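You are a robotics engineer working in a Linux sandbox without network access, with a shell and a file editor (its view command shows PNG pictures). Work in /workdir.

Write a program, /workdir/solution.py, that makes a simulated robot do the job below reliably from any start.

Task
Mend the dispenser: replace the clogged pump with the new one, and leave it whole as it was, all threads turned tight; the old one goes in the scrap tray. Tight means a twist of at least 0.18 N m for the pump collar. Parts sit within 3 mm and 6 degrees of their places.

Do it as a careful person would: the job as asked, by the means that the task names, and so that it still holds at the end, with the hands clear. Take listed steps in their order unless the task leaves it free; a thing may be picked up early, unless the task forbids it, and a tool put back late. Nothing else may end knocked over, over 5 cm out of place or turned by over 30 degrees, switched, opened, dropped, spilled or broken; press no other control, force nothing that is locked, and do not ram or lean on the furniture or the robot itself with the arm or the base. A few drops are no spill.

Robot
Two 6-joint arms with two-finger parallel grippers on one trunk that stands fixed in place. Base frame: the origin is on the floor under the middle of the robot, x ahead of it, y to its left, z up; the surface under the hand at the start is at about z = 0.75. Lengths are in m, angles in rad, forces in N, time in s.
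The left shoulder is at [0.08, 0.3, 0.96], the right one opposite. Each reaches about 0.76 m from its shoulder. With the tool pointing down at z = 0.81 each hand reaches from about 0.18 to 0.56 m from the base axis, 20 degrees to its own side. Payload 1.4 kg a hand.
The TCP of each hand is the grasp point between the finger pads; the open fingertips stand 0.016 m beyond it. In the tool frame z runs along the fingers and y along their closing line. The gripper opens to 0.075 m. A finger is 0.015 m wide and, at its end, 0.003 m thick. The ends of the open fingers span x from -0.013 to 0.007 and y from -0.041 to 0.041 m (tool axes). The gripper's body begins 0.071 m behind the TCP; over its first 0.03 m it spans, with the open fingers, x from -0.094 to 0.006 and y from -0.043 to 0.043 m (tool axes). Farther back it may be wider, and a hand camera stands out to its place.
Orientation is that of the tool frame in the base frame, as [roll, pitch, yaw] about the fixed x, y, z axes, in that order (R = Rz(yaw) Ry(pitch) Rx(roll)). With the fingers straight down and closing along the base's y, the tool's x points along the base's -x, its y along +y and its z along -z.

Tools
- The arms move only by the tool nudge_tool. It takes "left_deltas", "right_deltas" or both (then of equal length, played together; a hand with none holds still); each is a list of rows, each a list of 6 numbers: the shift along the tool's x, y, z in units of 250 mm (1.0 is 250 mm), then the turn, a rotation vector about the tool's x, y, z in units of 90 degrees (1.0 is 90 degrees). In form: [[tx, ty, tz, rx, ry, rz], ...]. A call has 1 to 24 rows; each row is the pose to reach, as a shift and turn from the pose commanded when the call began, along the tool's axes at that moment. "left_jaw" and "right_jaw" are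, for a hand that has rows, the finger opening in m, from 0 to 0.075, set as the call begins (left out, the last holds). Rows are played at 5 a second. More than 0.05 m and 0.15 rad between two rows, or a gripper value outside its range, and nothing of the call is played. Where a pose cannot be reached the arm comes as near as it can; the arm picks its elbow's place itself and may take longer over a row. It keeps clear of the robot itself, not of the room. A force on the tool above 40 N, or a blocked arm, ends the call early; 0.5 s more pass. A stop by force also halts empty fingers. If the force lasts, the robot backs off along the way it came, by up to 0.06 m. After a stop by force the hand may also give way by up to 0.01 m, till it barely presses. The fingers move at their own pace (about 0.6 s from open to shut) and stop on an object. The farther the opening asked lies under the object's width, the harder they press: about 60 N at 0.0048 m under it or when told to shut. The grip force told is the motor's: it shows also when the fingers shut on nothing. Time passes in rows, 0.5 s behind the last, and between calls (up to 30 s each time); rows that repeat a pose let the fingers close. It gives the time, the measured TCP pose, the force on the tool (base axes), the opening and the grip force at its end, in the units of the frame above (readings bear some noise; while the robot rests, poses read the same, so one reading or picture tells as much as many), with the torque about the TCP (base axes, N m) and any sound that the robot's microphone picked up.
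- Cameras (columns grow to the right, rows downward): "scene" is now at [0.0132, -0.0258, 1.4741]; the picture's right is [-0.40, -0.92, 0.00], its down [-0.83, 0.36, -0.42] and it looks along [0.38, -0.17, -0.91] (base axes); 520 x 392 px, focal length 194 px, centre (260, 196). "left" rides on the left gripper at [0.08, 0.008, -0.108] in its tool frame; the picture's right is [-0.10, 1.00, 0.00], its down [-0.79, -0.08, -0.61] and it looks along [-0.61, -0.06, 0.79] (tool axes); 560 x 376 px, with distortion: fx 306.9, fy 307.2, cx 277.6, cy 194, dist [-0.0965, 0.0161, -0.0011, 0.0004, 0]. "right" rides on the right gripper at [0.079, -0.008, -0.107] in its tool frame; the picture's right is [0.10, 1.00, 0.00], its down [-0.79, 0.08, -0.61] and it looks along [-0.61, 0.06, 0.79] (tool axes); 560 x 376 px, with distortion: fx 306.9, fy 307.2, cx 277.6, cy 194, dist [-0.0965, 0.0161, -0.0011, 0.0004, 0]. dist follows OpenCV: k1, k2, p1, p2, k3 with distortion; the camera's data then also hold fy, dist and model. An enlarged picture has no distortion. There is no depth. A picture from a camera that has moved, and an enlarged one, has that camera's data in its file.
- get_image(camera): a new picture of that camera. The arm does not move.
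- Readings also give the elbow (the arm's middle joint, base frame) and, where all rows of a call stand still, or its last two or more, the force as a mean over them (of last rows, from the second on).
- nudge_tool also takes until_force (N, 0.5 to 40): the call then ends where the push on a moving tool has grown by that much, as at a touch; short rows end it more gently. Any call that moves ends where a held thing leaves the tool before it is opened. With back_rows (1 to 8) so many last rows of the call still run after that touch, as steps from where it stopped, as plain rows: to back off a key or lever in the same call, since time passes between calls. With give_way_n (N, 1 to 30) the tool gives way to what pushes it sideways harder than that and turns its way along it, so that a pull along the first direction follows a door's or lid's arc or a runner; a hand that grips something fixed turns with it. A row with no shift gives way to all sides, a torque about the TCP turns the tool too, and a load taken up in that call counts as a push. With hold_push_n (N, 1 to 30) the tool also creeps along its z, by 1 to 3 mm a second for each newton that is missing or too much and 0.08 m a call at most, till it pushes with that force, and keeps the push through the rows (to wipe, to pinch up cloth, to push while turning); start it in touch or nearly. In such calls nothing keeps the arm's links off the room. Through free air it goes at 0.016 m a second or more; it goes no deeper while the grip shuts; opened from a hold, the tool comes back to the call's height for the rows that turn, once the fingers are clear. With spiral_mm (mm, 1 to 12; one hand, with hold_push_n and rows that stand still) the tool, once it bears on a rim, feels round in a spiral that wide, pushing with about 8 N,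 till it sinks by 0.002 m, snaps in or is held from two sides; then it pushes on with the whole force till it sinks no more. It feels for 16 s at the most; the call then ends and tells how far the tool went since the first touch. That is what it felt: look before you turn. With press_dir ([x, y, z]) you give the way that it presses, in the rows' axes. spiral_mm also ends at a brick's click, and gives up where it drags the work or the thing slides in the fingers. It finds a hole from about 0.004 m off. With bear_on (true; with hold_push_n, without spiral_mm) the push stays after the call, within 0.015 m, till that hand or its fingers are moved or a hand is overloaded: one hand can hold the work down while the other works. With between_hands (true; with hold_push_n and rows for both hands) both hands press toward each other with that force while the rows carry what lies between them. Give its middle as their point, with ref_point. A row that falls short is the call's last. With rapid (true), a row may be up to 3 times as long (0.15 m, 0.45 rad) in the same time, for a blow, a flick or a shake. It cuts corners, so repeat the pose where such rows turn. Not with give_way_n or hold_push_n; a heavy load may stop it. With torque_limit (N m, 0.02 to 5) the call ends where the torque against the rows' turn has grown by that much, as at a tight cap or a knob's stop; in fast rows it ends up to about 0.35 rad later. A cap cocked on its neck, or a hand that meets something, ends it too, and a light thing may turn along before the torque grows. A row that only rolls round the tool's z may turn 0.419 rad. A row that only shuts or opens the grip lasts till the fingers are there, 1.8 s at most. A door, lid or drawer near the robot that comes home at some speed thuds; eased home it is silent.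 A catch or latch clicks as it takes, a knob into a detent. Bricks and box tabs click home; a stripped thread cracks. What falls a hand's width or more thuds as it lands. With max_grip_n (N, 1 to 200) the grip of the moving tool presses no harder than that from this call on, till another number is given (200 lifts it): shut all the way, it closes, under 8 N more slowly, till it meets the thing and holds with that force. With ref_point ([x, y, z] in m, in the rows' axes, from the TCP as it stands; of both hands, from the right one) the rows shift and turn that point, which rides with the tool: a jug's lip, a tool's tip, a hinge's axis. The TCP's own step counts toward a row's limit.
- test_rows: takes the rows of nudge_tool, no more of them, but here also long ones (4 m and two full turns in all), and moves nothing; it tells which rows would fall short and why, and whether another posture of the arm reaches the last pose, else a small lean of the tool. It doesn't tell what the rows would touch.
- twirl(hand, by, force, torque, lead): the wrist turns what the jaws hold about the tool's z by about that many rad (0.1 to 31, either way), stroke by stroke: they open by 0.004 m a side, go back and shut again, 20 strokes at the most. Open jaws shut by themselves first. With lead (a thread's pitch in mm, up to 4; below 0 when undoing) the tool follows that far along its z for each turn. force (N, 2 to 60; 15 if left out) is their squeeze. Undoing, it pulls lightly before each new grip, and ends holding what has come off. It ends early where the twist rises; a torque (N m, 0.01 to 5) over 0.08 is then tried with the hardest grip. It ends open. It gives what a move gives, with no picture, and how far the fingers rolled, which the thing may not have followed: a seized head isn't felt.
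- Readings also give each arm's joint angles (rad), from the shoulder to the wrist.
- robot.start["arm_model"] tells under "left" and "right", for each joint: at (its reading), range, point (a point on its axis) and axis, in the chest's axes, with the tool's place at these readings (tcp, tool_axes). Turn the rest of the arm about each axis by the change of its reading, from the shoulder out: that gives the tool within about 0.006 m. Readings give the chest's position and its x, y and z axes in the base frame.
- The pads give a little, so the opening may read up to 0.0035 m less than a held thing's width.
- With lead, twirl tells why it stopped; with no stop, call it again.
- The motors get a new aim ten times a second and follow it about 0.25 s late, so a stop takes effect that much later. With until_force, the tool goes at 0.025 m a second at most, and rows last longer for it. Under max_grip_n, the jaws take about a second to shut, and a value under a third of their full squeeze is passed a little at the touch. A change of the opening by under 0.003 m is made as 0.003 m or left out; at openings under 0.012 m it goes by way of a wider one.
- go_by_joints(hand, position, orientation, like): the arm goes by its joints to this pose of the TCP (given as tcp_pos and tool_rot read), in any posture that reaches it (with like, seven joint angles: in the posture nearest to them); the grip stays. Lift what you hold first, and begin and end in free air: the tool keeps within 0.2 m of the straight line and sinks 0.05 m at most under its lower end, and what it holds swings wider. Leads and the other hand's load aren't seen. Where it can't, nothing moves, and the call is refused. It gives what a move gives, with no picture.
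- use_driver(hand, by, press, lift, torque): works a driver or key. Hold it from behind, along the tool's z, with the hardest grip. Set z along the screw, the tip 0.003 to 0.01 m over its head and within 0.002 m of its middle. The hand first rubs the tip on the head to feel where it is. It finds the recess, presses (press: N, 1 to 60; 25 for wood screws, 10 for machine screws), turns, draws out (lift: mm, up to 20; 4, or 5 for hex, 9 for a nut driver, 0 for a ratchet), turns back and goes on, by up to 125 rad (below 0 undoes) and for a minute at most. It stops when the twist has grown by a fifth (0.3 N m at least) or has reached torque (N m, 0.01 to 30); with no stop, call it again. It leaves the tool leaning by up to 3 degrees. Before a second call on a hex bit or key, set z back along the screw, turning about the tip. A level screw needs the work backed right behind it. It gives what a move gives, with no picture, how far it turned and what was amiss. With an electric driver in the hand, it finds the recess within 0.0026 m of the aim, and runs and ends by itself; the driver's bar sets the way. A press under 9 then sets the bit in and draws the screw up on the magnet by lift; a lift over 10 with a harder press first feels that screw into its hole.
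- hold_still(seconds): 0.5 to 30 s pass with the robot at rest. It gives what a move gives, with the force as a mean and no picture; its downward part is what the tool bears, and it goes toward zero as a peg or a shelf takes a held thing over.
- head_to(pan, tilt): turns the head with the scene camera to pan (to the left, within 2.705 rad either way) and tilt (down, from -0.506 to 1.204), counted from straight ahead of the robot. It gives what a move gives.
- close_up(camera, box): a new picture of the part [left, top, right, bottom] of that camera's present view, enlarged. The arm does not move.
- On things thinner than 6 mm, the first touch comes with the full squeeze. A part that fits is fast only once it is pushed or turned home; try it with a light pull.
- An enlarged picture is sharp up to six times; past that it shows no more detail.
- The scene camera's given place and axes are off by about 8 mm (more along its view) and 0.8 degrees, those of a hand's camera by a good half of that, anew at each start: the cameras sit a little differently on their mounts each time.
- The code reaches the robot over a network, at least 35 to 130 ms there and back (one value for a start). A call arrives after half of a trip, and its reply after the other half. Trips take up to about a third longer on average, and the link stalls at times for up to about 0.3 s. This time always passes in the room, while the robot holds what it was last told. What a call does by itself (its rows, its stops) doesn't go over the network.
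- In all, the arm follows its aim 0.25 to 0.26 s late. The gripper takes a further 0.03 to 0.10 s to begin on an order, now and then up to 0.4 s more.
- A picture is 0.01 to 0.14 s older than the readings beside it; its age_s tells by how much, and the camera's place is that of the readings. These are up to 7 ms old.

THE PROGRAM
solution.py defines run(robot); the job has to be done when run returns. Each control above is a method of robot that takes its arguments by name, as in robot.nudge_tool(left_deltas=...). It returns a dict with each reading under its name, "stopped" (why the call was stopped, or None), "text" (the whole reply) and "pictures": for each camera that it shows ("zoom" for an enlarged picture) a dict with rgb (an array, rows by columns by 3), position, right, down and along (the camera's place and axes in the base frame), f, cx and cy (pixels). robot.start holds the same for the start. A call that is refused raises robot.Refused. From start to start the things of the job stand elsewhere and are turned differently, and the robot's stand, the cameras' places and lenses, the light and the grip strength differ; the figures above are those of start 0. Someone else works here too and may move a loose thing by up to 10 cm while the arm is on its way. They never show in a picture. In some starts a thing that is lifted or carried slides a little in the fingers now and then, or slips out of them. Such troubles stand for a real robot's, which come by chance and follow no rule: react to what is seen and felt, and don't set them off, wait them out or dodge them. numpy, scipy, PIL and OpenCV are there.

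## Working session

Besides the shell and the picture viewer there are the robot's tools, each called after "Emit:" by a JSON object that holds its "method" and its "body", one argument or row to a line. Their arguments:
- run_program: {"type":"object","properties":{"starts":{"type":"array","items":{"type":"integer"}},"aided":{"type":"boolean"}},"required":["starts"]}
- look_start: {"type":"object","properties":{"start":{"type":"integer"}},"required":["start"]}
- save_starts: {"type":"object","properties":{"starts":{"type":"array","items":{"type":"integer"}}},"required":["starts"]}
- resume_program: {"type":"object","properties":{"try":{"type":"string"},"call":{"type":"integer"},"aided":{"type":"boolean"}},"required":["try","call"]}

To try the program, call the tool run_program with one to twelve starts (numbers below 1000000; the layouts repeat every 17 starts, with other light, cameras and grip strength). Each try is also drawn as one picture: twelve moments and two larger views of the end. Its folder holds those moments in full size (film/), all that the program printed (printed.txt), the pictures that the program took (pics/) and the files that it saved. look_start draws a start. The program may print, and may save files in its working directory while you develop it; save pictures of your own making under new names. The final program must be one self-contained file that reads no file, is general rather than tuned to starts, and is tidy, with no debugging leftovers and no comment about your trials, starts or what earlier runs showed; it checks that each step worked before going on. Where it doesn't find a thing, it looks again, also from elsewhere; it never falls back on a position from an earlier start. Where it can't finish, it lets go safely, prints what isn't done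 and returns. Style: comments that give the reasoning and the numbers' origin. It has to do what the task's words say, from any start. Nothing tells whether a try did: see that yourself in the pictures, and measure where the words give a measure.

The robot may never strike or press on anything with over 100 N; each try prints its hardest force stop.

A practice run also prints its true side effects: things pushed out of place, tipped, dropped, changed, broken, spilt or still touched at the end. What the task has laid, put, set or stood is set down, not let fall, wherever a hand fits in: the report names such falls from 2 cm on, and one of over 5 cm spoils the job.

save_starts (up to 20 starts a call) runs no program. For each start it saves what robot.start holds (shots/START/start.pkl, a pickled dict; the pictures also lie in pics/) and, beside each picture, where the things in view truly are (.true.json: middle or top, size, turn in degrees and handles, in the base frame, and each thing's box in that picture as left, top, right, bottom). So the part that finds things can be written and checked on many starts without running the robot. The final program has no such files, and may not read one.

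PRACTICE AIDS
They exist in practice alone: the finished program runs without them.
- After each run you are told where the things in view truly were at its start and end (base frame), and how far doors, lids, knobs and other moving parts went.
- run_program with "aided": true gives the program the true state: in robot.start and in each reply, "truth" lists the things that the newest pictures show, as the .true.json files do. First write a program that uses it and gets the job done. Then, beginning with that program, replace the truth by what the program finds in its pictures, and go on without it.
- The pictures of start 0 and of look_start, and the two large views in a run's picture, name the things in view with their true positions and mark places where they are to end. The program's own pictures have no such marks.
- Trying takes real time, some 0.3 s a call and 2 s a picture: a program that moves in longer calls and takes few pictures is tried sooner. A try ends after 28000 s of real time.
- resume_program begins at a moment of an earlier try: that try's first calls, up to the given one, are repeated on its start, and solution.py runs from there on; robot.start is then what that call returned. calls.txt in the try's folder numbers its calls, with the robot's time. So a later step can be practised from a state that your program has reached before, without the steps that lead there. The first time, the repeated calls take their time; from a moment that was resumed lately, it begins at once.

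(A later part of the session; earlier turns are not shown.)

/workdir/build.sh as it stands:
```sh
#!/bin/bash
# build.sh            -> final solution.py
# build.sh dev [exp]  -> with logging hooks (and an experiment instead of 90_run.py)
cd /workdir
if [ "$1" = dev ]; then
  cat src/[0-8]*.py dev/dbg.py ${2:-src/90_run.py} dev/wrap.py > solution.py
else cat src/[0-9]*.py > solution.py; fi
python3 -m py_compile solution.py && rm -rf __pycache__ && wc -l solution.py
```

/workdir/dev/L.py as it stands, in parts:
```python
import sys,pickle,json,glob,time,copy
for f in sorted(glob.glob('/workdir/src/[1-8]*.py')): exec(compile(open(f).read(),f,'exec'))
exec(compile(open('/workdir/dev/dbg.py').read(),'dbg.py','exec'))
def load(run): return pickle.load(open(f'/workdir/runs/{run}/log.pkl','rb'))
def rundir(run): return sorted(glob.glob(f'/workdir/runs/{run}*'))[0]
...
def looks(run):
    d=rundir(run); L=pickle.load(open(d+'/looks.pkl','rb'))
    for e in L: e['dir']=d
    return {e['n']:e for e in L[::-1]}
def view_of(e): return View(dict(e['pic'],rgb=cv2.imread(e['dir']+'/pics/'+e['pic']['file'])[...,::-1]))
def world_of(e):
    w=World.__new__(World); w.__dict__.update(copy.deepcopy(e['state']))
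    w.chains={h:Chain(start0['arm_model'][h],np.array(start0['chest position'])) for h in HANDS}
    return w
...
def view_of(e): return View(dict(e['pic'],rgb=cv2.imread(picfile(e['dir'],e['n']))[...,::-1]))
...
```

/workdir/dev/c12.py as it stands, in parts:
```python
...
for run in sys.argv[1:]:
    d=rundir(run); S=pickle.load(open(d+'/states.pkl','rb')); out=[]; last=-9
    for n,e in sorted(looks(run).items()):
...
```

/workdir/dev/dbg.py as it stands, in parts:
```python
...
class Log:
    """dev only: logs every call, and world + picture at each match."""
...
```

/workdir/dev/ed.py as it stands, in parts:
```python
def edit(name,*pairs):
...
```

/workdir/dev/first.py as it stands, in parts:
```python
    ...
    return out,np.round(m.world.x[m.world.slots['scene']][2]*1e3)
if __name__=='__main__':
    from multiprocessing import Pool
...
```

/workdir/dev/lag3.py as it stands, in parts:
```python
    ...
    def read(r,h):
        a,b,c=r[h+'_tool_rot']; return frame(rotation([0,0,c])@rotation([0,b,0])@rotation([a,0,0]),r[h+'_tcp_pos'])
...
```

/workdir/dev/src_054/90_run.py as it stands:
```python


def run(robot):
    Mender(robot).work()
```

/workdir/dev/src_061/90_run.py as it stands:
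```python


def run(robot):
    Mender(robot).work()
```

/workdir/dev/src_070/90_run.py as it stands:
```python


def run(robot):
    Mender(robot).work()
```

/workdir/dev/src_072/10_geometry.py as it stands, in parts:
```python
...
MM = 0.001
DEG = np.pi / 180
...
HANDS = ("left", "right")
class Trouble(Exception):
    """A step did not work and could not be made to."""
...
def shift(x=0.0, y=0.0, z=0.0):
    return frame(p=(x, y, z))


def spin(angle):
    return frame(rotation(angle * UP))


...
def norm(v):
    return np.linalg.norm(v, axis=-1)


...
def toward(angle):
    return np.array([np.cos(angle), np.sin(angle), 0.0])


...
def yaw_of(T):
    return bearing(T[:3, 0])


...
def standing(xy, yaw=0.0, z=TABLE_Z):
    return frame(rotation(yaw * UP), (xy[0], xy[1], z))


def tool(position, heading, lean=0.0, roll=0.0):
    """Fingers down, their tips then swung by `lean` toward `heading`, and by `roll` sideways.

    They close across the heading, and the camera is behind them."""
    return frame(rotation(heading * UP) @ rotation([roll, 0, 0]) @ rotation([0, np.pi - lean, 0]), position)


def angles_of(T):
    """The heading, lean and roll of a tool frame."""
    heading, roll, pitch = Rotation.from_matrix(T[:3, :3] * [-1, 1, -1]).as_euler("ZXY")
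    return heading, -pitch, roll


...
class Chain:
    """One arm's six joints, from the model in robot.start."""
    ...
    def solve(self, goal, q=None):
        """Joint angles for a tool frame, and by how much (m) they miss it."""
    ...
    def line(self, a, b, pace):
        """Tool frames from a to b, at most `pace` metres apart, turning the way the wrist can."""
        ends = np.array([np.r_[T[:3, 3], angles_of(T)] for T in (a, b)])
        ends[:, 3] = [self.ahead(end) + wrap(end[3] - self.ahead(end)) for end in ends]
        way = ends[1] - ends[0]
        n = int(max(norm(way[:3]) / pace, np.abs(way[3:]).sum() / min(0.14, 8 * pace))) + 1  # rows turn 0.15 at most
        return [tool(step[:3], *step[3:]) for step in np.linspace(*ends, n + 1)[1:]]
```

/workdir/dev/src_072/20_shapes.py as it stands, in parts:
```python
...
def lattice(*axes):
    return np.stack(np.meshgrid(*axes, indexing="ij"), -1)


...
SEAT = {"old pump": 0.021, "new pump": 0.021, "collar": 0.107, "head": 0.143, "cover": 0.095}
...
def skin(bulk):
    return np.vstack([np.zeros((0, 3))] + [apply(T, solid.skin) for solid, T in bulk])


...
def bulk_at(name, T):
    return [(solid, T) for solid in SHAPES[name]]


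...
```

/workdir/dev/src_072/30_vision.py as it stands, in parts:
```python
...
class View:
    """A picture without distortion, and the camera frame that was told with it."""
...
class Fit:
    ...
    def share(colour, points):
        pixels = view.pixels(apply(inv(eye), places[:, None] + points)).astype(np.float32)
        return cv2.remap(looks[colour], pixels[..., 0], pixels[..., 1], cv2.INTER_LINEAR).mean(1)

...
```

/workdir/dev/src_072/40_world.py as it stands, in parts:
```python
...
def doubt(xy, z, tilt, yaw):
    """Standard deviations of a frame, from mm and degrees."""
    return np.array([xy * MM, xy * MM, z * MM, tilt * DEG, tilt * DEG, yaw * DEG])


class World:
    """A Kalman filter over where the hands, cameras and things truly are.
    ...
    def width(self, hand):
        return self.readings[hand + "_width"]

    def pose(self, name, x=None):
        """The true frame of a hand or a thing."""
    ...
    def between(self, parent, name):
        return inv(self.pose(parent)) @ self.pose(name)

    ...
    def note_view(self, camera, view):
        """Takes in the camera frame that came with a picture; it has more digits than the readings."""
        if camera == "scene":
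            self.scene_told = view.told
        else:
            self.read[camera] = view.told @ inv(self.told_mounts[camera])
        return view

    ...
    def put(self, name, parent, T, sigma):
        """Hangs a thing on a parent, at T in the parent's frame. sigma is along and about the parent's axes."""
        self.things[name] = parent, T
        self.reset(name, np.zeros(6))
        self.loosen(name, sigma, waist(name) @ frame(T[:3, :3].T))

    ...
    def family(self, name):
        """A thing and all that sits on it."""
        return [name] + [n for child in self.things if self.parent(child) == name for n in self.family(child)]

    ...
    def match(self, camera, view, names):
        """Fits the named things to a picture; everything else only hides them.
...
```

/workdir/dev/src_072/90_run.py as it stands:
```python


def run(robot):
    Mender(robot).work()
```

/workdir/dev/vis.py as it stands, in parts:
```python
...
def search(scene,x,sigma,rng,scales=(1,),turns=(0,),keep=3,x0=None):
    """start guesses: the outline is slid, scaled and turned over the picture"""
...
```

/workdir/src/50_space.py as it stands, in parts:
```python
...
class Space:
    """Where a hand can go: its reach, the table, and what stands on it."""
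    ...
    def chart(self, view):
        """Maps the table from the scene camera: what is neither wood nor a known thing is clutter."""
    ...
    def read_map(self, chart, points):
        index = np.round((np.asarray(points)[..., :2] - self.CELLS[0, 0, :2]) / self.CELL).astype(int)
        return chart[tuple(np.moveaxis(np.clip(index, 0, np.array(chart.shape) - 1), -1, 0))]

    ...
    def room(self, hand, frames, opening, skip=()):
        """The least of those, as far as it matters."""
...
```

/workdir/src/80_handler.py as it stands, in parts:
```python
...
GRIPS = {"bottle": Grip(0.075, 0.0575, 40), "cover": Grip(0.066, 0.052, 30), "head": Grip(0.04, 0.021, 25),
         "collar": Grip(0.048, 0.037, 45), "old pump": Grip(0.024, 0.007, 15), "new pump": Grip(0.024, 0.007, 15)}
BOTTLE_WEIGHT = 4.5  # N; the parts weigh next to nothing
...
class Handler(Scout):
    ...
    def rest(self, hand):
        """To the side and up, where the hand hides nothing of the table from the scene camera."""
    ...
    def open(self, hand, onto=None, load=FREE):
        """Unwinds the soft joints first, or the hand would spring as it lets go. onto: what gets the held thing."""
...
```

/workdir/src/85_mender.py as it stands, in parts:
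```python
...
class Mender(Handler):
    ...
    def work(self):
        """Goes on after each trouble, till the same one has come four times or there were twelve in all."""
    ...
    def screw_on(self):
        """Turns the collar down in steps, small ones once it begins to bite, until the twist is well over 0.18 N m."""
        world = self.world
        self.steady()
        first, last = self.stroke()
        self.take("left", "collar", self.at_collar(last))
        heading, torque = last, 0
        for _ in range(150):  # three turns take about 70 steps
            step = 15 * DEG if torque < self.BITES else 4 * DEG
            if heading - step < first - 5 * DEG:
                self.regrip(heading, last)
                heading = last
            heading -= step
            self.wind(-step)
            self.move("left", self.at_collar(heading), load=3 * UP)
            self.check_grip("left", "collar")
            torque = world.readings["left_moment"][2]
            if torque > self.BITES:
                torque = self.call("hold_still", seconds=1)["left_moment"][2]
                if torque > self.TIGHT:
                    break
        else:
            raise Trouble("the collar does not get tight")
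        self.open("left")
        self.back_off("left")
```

View /workdir/m.png

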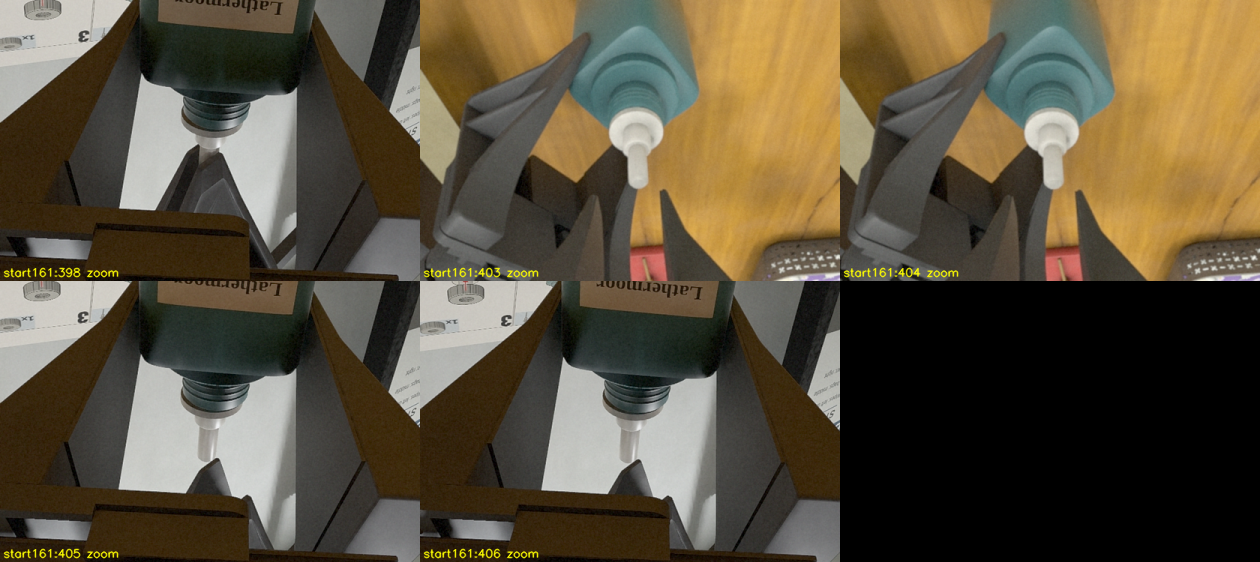

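```bash
cd /workdir/dev; sed -n '/def match/,$p' ../src/40_world.py; grep -n -A14 ">> sits_right new pump" ../runs/073_start161/log.txt | cut -c1-160
```

```text
    def match(self, camera, view, names):
        """Fits the named things to a picture; everything else only hides them.

        Returns the fit, and how its z changes the state."""
        others = [n for n in self.things if n not in names]
        eye = inv(self.camera(camera))
        fixed = [(solid, eye @ self.pose(n)) for n in others for solid in SHAPES[n] if not solid.clear]
        for hand in HANDS:
            T = eye @ self.pose(hand)
            fixed += [(solid, T) for solid in (PALM[:1] if hand == camera else PALM)]
            fixed += [(solid, F) for side, F in self.finger_frames(hand, T).items() for solid in FINGERS[side]]

        def frames(x):
            eye = inv(self.camera(camera, x))
            return {name: eye @ self.pose(name, x) for name in names}

        # Only those few directions of the state matter that move the things in this picture.
        values, vectors = np.linalg.eigh(self.P)
        root = vectors * np.sqrt(np.maximum(values, 0))
        now = frames(self.x)
        moves = lambda x: np.concatenate([untwist(inv(now[n]) @ T) * np.repeat([1, 0.05], 3)
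                                          for n, T in frames(x).items()])
        _, sizes, ways = np.linalg.svd(slopes(moves, self.x)[1] @ root, full_matrices=False)
        basis = root @ ways[sizes > min(0.03 * MM, sizes[0] / 2)].T
        scene = lambda z: (frames(self.x + basis @ z), fixed)
        return best_fit(view, {n: SHAPES[n] for n in names}, scene, basis.shape[1]), basis

    def accept(self, fit, basis):
        self.x = self.x + basis @ fit.z
        self.P = self.P - basis @ (np.eye(len(fit.z)) - fit.covariance) @ basis.T
571:>> sits_right new pump @404 t561
572- #405 look left x1.5 z2 2 bottle 0.79/30 new pump 0.87/52
573- #406 look left x1.5 z2 2 bottle 0.73/28 new pump 0.75/42
574- #406 look left x1.5 z2 5 bottle 0.85/33 new pump 0.90/57
575- #406 look left x1.5 z2 0 bottle 0.79/33 new pump 0.36/2
576- #407 look right x1.7 z2 0 bottle 0.79/20 new pump 0.97/34
577- #408 look right x1.7 z2 2 bottle 0.74/18 new pump 0.93/33
578- #408 look right x1.7 z2 0 bottle 0.71/16 new pump 0.44/11
579- #408 look right x1.7 z2 0 bottle 0.72/17 new pump 0.23/-3
580-    = new pump est [350.4, 56.9, 772.7] yaw -42 tilt 0.5
581-SEATED new pump [  0.78  -1.19   1.68  -0.19  -0.49 -76.61]
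582->> put_on collar @408 t561
583->> fetch collar @408 t561
584- #409 t566 nudge l 10x[214.5, -95.9, 0.8, -0.0, 20.1, -0.4] {'left_jaw': 0.048} p [249.6, 271.2, 870.6] F [0.5, -1.2, 0.2] Mz 0.03 w 48.4 g 0 
585- #410 look left x2.1 z2 0 collar 0.88/44
```

```bash
cd /workdir/dev; nproc; cat > /tmp/s.py <<'EOF'
from L import *
import re,pickle
from multiprocessing import Pool
cv2.setNumThreads(1)
Log.say=lambda *a:0
def job(run):
    d=rundir(run); txt=open(d+'/log.txt').read(); L=looks(run); out=[]
    for m in re.finditer(r'>> sits_right ([a-z ]+?)\s*@(\d+)',txt):
        name=m[1]; seg=txt[m.end():]; seg=seg[:seg.index('\n>>')]
        res={}
        for cam in HANDS:
            ns=[int(x) for x in re.findall(r'#(\d+) look %s'%cam,seg)]
            if not ns or ns[-1] not in L: continue
            e=L[ns[-1]]; v=view_of(e); w=world_of(e); yaw=yaw_of(w.between('bottle',name))
            for lat in (0.8,1.3):
                sc=[]
                for z in (-10,-5,0,5,10):
                    w.put(name,'bottle',shift(z=SEAT[name]+z*MM)@spin(yaw),doubt(lat,.5,.7,1))
                    f=w.match(cam,v,w.family('bottle'))[0]; sc.append((max(f.score,0),f.share[name],f.gain[name]))
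                res[cam,lat]=np.array(sc)
        if len(res)==4: out.append((run,name,res))
    return out
runs=[d.split('/')[-1] for d in sorted(glob.glob('/workdir/runs/07[013]_*'))]
with Pool(4) as p: R=sum(p.map(job,runs),[])
pickle.dump(R,open('/tmp/sits.pkl','wb'))
EOF
time OMP_NUM_THREADS=1 PYTHONPATH=.:$PYTHONPATH python3 /tmp/s.py; cat > /tmp/t.py <<'EOF'
import pickle,numpy as np
np.set_printoptions(precision=0,suppress=True,linewidth=170)
R=pickle.load(open('/tmp/sits.pkl','rb'))
for name in ('new pump','collar','head','cover'):
  for lat in (.8,1.3):
    for cams in (('left','right'),('right',),('left',)):
        S=np.array([sum(r[c,lat][:,0] for c in cams) for _,n,r in R if n==name])
        ok=S[:,2]-S[:,3:].max(1); bad=S[:,1]-S[:,2:4].max(1)
        print(name,lat,cams,'seated margin',np.sort(ok)[:5],'raised margin',np.sort(bad)[::-1][:5])
EOF
python3 /tmp/t.py
```

```text
2
new pump 0.8 ('left', 'right') seated margin [ 5. 25. 27. 29. 30.] raised margin [-49. -56. -57. -59. -60.]
new pump 0.8 ('right',) seated margin [ 1. 13. 18. 19. 20.] raised margin [ -1. -11. -19. -19. -20.]
new pump 0.8 ('left',) seated margin [-18.   1.   2.   4.   5.] raised margin [-38. -40. -40. -42. -43.]
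new pump 1.3 ('left', 'right') seated margin [10. 17. 19. 25. 27.] raised margin [-50. -52. -56. -58. -59.]
new pump 1.3 ('right',) seated margin [13. 16. 18. 19. 20.] raised margin [ -5. -10. -14. -18. -20.]
new pump 1.3 ('left',) seated margin [-14.  -8.  -3.   0.   3.] raised margin [-35. -40. -41. -42. -42.]
collar 0.8 ('left', 'right') seated margin [33. 33. 37. 37. 38.] raised margin [-39. -39. -40. -40. -41.]
collar 0.8 ('right',) seated margin [ 8.  9.  9. 12. 12.] raised margin [-10. -10. -10. -10. -10.]
collar 0.8 ('left',) seated margin [19. 20. 24. 24. 26.] raised margin [-20. -27. -27. -28. -30.]
collar 1.3 ('left', 'right') seated margin [23. 25. 26. 30. 30.] raised margin [-30. -36. -37. -38. -39.]
collar 1.3 ('right',) seated margin [ 5.  9. 10. 10. 10.] raised margin [ -6.  -8.  -9. -10. -10.]
collar 1.3 ('left',) seated margin [14. 14. 15. 16. 18.] raised margin [-17. -24. -26. -27. -27.]
head 0.8 ('left', 'right') seated margin [26. 27. 29. 30. 32.] raised margin [-38. -40. -40. -41. -41.]
head 0.8 ('right',) seated margin [-3. -2. -2. -1. -1.] raised margin [ 1.  1. -0. -0. -0.]
head 0.8 ('left',) seated margin [20. 25. 26. 30. 31.] raised margin [-36. -38. -39. -39. -40.]
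head 1.3 ('left', 'right') seated margin [19. 23. 24. 25. 26.] raised margin [-33. -34. -37. -37. -39.]
head 1.3 ('right',) seated margin [-6. -5. -4. -2. -0.] raised margin [ 0. -0. -0. -0. -0.]
head 1.3 ('left',) seated margin [21. 23. 23. 24. 24.] raised margin [-32. -33. -35. -36. -36.]
cover 0.8 ('left', 'right') seated margin [5. 5. 6. 7. 8.] raised margin [ 8. -5. -8. -8. -8.]
cover 0.8 ('right',) seated margin [-2. -2. -1. -1. -1.] raised margin [ 0.  0.  0.  0. -0.]
cover 0.8 ('left',) seated margin [3. 3. 5. 6. 7.] raised margin [ 8. -5. -5. -7. -8.]
cover 1.3 ('left', 'right') seated margin [4. 7. 8. 9. 9.] raised margin [ 6.  4.  1. -4. -9.]
cover 1.3 ('right',) seated margin [-2. -1. -1. -1. -1.] raised margin [ 1.  1.  0.  0. -0.]
cover 1.3 ('left',) seated margin [4. 6. 6. 7. 8.] raised margin [ 7.  4.  1. -2. -9.]
real	3m31.599s
user	6m45.857s
sys	0m0.435s
```

```bash
cd /workdir/dev && cat > /tmp/e.py <<'EOF'
from ed import edit
edit('85', '''        world, scores, share = self.world, np.zeros(3), 0
''', '''        # Off centre it looks raised from above, so the seat gets a lead: under half of what 5 mm would cost it.
        world, scores, share = self.world, np.array([15.0, 0, 0]), 0
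''')
EOF
PYTHONPATH=.:$PYTHONPATH python3 /tmp/e.py; cat mc.py | head -70; sed -n '/def fit_mount/,/def match/p' ../src/40_world.py; python3 - <<'EOF'
import glob,json,numpy as np
rows={}
for d in sorted(glob.glob('/workdir/shots/*')):
    st=int(d.split('/')[-1])
    if st%17 in rows: continue
    T={}
    for f in glob.glob(d+'/**/*.true.json',recursive=True):
        j=json.load(open(f))
        for t in (j if isinstance(j,list) else j.get('things',j.get('truth',[]))): T[t['name']]=t
    rows[st%17]=T
for k,T in sorted(rows.items()):
    g=lambda n:(np.round(T[n]['centre'][:2],3).tolist(),T[n].get('yaw')) if n in T else None
    print(k,g('plastic basket'),g('hand wash dispenser'),g('green spares tray'),g('scrap tray'),g('leaflet'))
EOF
```

```text
from L import *
import re
rng=np.random.default_rng(int(sys.argv[1])); tally=Counter()
for d in sorted(glob.glob('/workdir/runs/02[23]*'))[int(sys.argv[1])%2::2]:
    run=d.split('/')[-1]
    for name in('collar','head','cover'):
        if not re.search('>> fetch '+name,open(d+'/log.txt').read()): continue
        for k in range(10):
            m=state(run,step='fetch '+name); w=m.world; sp=m.space; T=w.pose(name); r=SHAPES[name][0].points[:,0].max()
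            while True:
                N=shift(*rng.uniform(.05,.1)*toward(rng.uniform(0,7)))@T
                if sp.read_map(sp.to_edge,N[:3,3])>r and sp.gap(apply(N,SHAPES[name][0].skin),sp.obstacles([name,'left']))>.005: break
            w.put(name,None,N,doubt(1,1,1,1))
            ends=[(0,w.pose('bottle')@m.seats['head'])] if name=='head' else []
            def can(hands,ends=(),a=False):
                try: m.choose_grip(hands,name,ends,a); return True
                except Trouble: return False
            res='ok' if can(['left'],ends) else 'noend' if ends and can(['left']) else None
            if not res:
                w.read['right']=tool([.26,-.42,1],-.5,.4); w.rehang('bottle',None) if 0 else w.put('bottle',None,state(run,step='fetch '+name).world.pose('bottle'),doubt(1,1,1,1))
                res='released' if can(['left']) else 'anyhow' if can(['left'],(),True) else 'right' if can(['right'],(),True) else None
            if not res:
                res='none'
                for o in('cover','head','bottle','spares'):
                    if o!=name and w.parent(o) is None:
                        with w.supposing():
                            w.lose(o,w.pose(o))
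                            if can(['left'],(),True): res='move '+o; break
                print(run,name,N[:2,3].round(3),res,{o:(w.place(o)[:2]-N[:2,3]).round(3).tolist() for o in('cover','head','bottle','spares') if o!=name and w.parent(o) is None and norm(w.place(o)-N[:3,3])<.12})
            tally[name,res]+=1
print(sorted(tally.items()))
    def fit_mount(self, hand, view):
        """Finds where a hand's camera sits from the fingers that it sees."""
        mount = self.told_mounts[hand]
        sigma = doubt(5, 6, 0.45, 0.45)  # as the task gives it

        def scene(z):
            T = inv(mount @ twist(sigma * z))
            return self.finger_frames(hand, T), [(PALM[0], T)]

        self.mounts[hand] = mount @ twist(sigma * best_fit(view, FINGERS, scene, 6).z)

    def match(self, camera, view, names):
0 ([0.673, -0.393], -90.0) ([0.384, -0.127], -57.0) ([0.422, 0.195], -82.0) ([0.345, -0.354], -127.0) ([0.634, -0.027], -85.0)
1 ([0.773, -0.293], -90.0) ([0.407, 0.029], -51.0) ([0.49, 0.33], -56.0) ([0.433, -0.36], -69.0) ([0.75, 0.085], -85.0)
2 ([0.723, -0.293], -90.0) ([0.459, 0.171], -164.0) ([0.446, 0.327], -67.0) ([0.367, -0.294], -105.0) ([0.719, 0.16], -90.0)
3 ([0.773, -0.393], -90.0) ([0.434, -0.132], -73.0) ([0.547, 0.206], -64.0) ([0.478, -0.396], -74.0) ([0.754, 0.03], -93.0)
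4 ([0.773, -0.243], -90.0) ([0.5, 0.136], -47.0) ([0.508, 0.401], -125.0) ([0.452, -0.176], -101.0) ([0.724, 0.231], -88.0)
5 ([0.723, -0.293], -90.0) ([0.435, 0.193], -123.0) ([0.483, 0.354], -76.0) ([0.457, -0.265], -91.0) ([0.693, 0.123], -87.0)
6 ([0.723, -0.343], -90.0) ([0.408, 0.053], -99.0) ([0.451, 0.292], -67.0) ([0.37, -0.369], -59.0) ([0.678, 0.12], -93.0)
7 ([0.673, -0.243], -90.0) ([0.3, 0.167], -66.0) ([0.397, 0.393], -59.0) ([0.347, -0.179], -85.0) ([0.648, 0.222], -92.0)
8 ([0.673, -0.393], -90.0) ([0.341, -0.074], -81.0) ([0.409, 0.167], -57.0) ([0.332, -0.357], -88.0) ([0.643, 0.093], -84.0)
9 ([0.823, -0.293], -90.0) ([0.505, 0.114], -49.0) ([0.553, 0.345], -94.0) ([0.493, -0.332], -81.0) ([0.762, 0.21], -89.0)
10 ([0.773, -0.243], -90.0) ([0.462, 0.227], -67.0) ([0.579, 0.306], -84.0) ([0.465, -0.294], -64.0) None
11 ([0.723, -0.243], -90.0) ([0.531, 0.244], -48.0) ([0.5, 0.4], -96.0) ([0.415, -0.298], -118.0) ([0.701, 0.131], -93.0)
12 ([0.673, -0.393], -90.0) ([0.417, -0.098], -54.0) ([0.393, 0.188], -77.0) ([0.377, -0.457], -99.0) ([0.646, 0.023], -90.0)
13 ([0.723, -0.343], -90.0) ([0.489, 0.082], -160.0) ([0.491, 0.288], -67.0) ([0.371, -0.328], -84.0) ([0.709, 0.031], -91.0)
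14 ([0.673, -0.243], -90.0) ([0.451, 0.198], -114.0) ([0.425, 0.348], -80.0) ([0.33, -0.266], -120.0) ([0.611, 0.161], -90.0)
15 ([0.723, -0.193], -90.0) ([0.394, 0.18], -31.0) ([0.465, 0.445], -74.0) ([0.43, -0.233], -79.0) ([0.68, 0.179], -86.0)
16 ([0.673, -0.343], -90.0) ([0.364, 0.158], -74.0) ([0.429, 0.296], -56.0) ([0.381, -0.265], -72.0) ([0.624, 0.113], -90.0)
```

```bash
cd /workdir/dev && cat > mc2.py <<'EOF'
# kinematic dry run of the whole plan on synthetic layouts: mc2.py first last
import sys,pickle,glob,re,time,json,traceback,types
for f in sorted(glob.glob('/workdir/src/[1-8]*.py')): exec(compile(open(f).read(),f,'exec'))
cv2.setNumThreads(1)
BASKET={0:(.673,-.393),1:(.773,-.293),2:(.723,-.293),3:(.773,-.393),4:(.773,-.243),5:(.723,-.293),6:(.723,-.343),7:(.673,-.243),8:(.673,-.393),9:(.823,-.293),10:(.773,-.243),11:(.723,-.243),12:(.673,-.393),13:(.723,-.343),14:(.673,-.243),15:(.723,-.193),16:(.673,-.343)}
nozzle_turn=lambda *a:0.0
class AnyD(dict):
    def __missing__(s,k): return 30
FIT=types.SimpleNamespace(view=None,share=AnyD(),gain=AnyD(),found=1,score=50)
class Dry(Mender):
    def call(s,name,**k): return {'text':'','left_moment':[0,0,1]}
    def at(s,hand,T):
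        w=s.world; q,miss=w.chains[hand].solve(T,w.q[hand])
        if miss>2e-3: q,miss=w.chains[hand].solve(T)
        if miss>4e-3: raise Trouble(f'{hand} out of reach')
        w.q[hand]=q; w.read[hand]=s.aim[hand]=T; w.levers[hand]=0*w.levers[hand]; w.x[w.slots[hand+' rest']]=0
    def move(s,hand,*goals,load=None,pace=0,jaw=None):
        if jaw is not None: s.world.readings[hand+'_width']=jaw
        for g in goals:
            for T in s.world.chains[hand].line(s.world.pose(hand),g,.05): s.at(hand,T)
    def edge_to(s,hand,goal,skip=()):
        heading,lean,roll=angles_of(goal)
        for k,(a,m) in enumerate(sorted(lattice([0,.02,-.02],np.array([0,12,-12,24,-24])*DEG).reshape(-1,2),key=lambda c:np.abs(c)@[1,.08])):
            T=tool(goal[:3,3]+a*toward(heading),heading,lean+m,roll)
            if (k==0 or s.space.room(hand,[T],s.world.width(hand),skip)>-3*MM) and s.world.chains[hand].solve(T,s.world.q[hand])[1]<2e-3: return s.move(hand,T)
        raise Trouble('end of reach')
    def bear(s,*a): pass
    def force(s,h): return np.zeros(3)
    def jaws(s,hand,opening,force=None): s.world.readings[hand+'_width']=opening or GRIPS[s.fingers_at[hand]].width
    def lower(s,hand,goal,depth=0): s.move(hand,goal); return 0
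    def see(s,*a,**k): return FIT
    def picture(s,*a): return None
    def in_scrap(s,c): return []
    def choose(s,c,name,*a): return s.world.pose(name)
    def pull(s,most): return True
    def sits_right(s,n): return True
    def check_snap(s): pass
    def survey(s):
        for h in HANDS: s.rest(h)
    def withdraw(s):
        tb=traceback.extract_tb(sys.exc_info()[2]); print('   at',[f.name for f in tb][2:]); super().withdraw()
def base(k):
    ov=pickle.load(open('/tmp/overviews.pkl','rb')); st=max(s for s in ov if s%17==k and s<152)
    d=ov[st][0].split('/pics')[0]; n=int(re.search(r'>> take_off cover\s*@(\d+)',open(d+'/log.txt').read())[1])
    S=pickle.loads(pickle.load(open(d+'/states.pkl','rb'))[n])
    m=Dry.__new__(Dry); m.robot=None; m.fallen=set(); m.__dict__.update(S['own']); w=m.world=World.__new__(World); w.__dict__.update(S['world']); w.chains={}
    for h,c in S['world']['chains'].items(): w.chains[h]=Chain.__new__(Chain); w.chains[h].__dict__.update(c)
    m.space=Space(w); f,pic=ov[st]; v=View(dict(pic,rgb=cv2.imread(f.replace('.json','.png'))[...,::-1])); w.note_view('scene',v); m.space.chart(v)
    for h in HANDS: m.at(h,w.pose(h))
    w.readings['left_moment']=[0,0,1]; w.observe=lambda *a:None
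    return m
def layout(seed):
    r=np.random.default_rng(seed); k=seed%17; m=base(k); w=m.world; b=np.array(BASKET[k])
    U=lambda *a:np.array([r.uniform(*a[:2]),r.uniform(*a[2:])])
    while True:
        P=dict(bottle=b+U(-.38,-.19,.25,.51),spares=b+U(-.29,-.19,.54,.65),scrap=b+U(-.36,-.26,-.07,.08))
        if not(.29<P['bottle'][0]<.54 and -.15<P['bottle'][1]<.27 and P['spares'][0]<.59 and P['scrap'][0]<.51): continue
        if norm(P['bottle']-P['spares'])<.135 or norm(P['bottle']-P['scrap'])<.19: continue
        Y=dict(bottle=r.uniform(-180,180),spares=r.uniform(-45,45),scrap=r.uniform(50,130))
        T={n:standing(P[n],Y[n]*DEG) for n in P}
        if all(m.space.read_map(m.space.to_clutter,skin(bulk_at(n,T[n]))).min()>.012 for n in T): break
    for n in T: w.put(n,None,T[n],doubt(1,1,.1,1))
    for n in('old pump','collar','head','cover'): w.put(n,'bottle',shift(z=SEAT[n]),World.SEATED)
    w.put('head','bottle',shift(z=SEAT['head'])@spin(r.integers(4)*np.pi/2),World.SEATED)
    print('seed',seed,'layout',k,{n:(*P[n].round(3).tolist(),round(Y[n])) for n in P},flush=True)
    m.rise=lambda:None
    return m
if __name__=='__main__':
    for seed in (range(int(sys.argv[1]),int(sys.argv[2])) if len(sys.argv)==3 else map(int,sys.argv[1].split(','))):
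        t=time.time(); m=layout(seed); m.work(); print('   %.0f s'%(time.time()-t),flush=True)
EOF
OMP_NUM_THREADS=1 timeout 500 python3 mc2.py 0 2
```

```text
seed 0 layout 0 {'bottle': (0.414, -0.073, 38), 'spares': (0.387, 0.149, 21), 'scrap': (0.394, -0.326, 93)}
the dispenser is mended
   31 s
seed 1 layout 1 {'bottle': (0.49, 0.204, 118), 'spares': (0.497, 0.351, -8), 'scrap': (0.444, -0.3, 94)}
the dispenser is mended
   23 s
```

```bash
cd /workdir && ./build.sh dev && cd dev && (OMP_NUM_THREADS=1 nohup python3 mc2.py 2 62 > /tmp/mc_a.txt 2>&1 &) ; cd /workdir/dev; (OMP_NUM_THREADS=1 nohup python3 mc2.py 62 122 > /tmp/mc_b.txt 2>&1 &); sleep 1
```

```text
2522 solution.py
```

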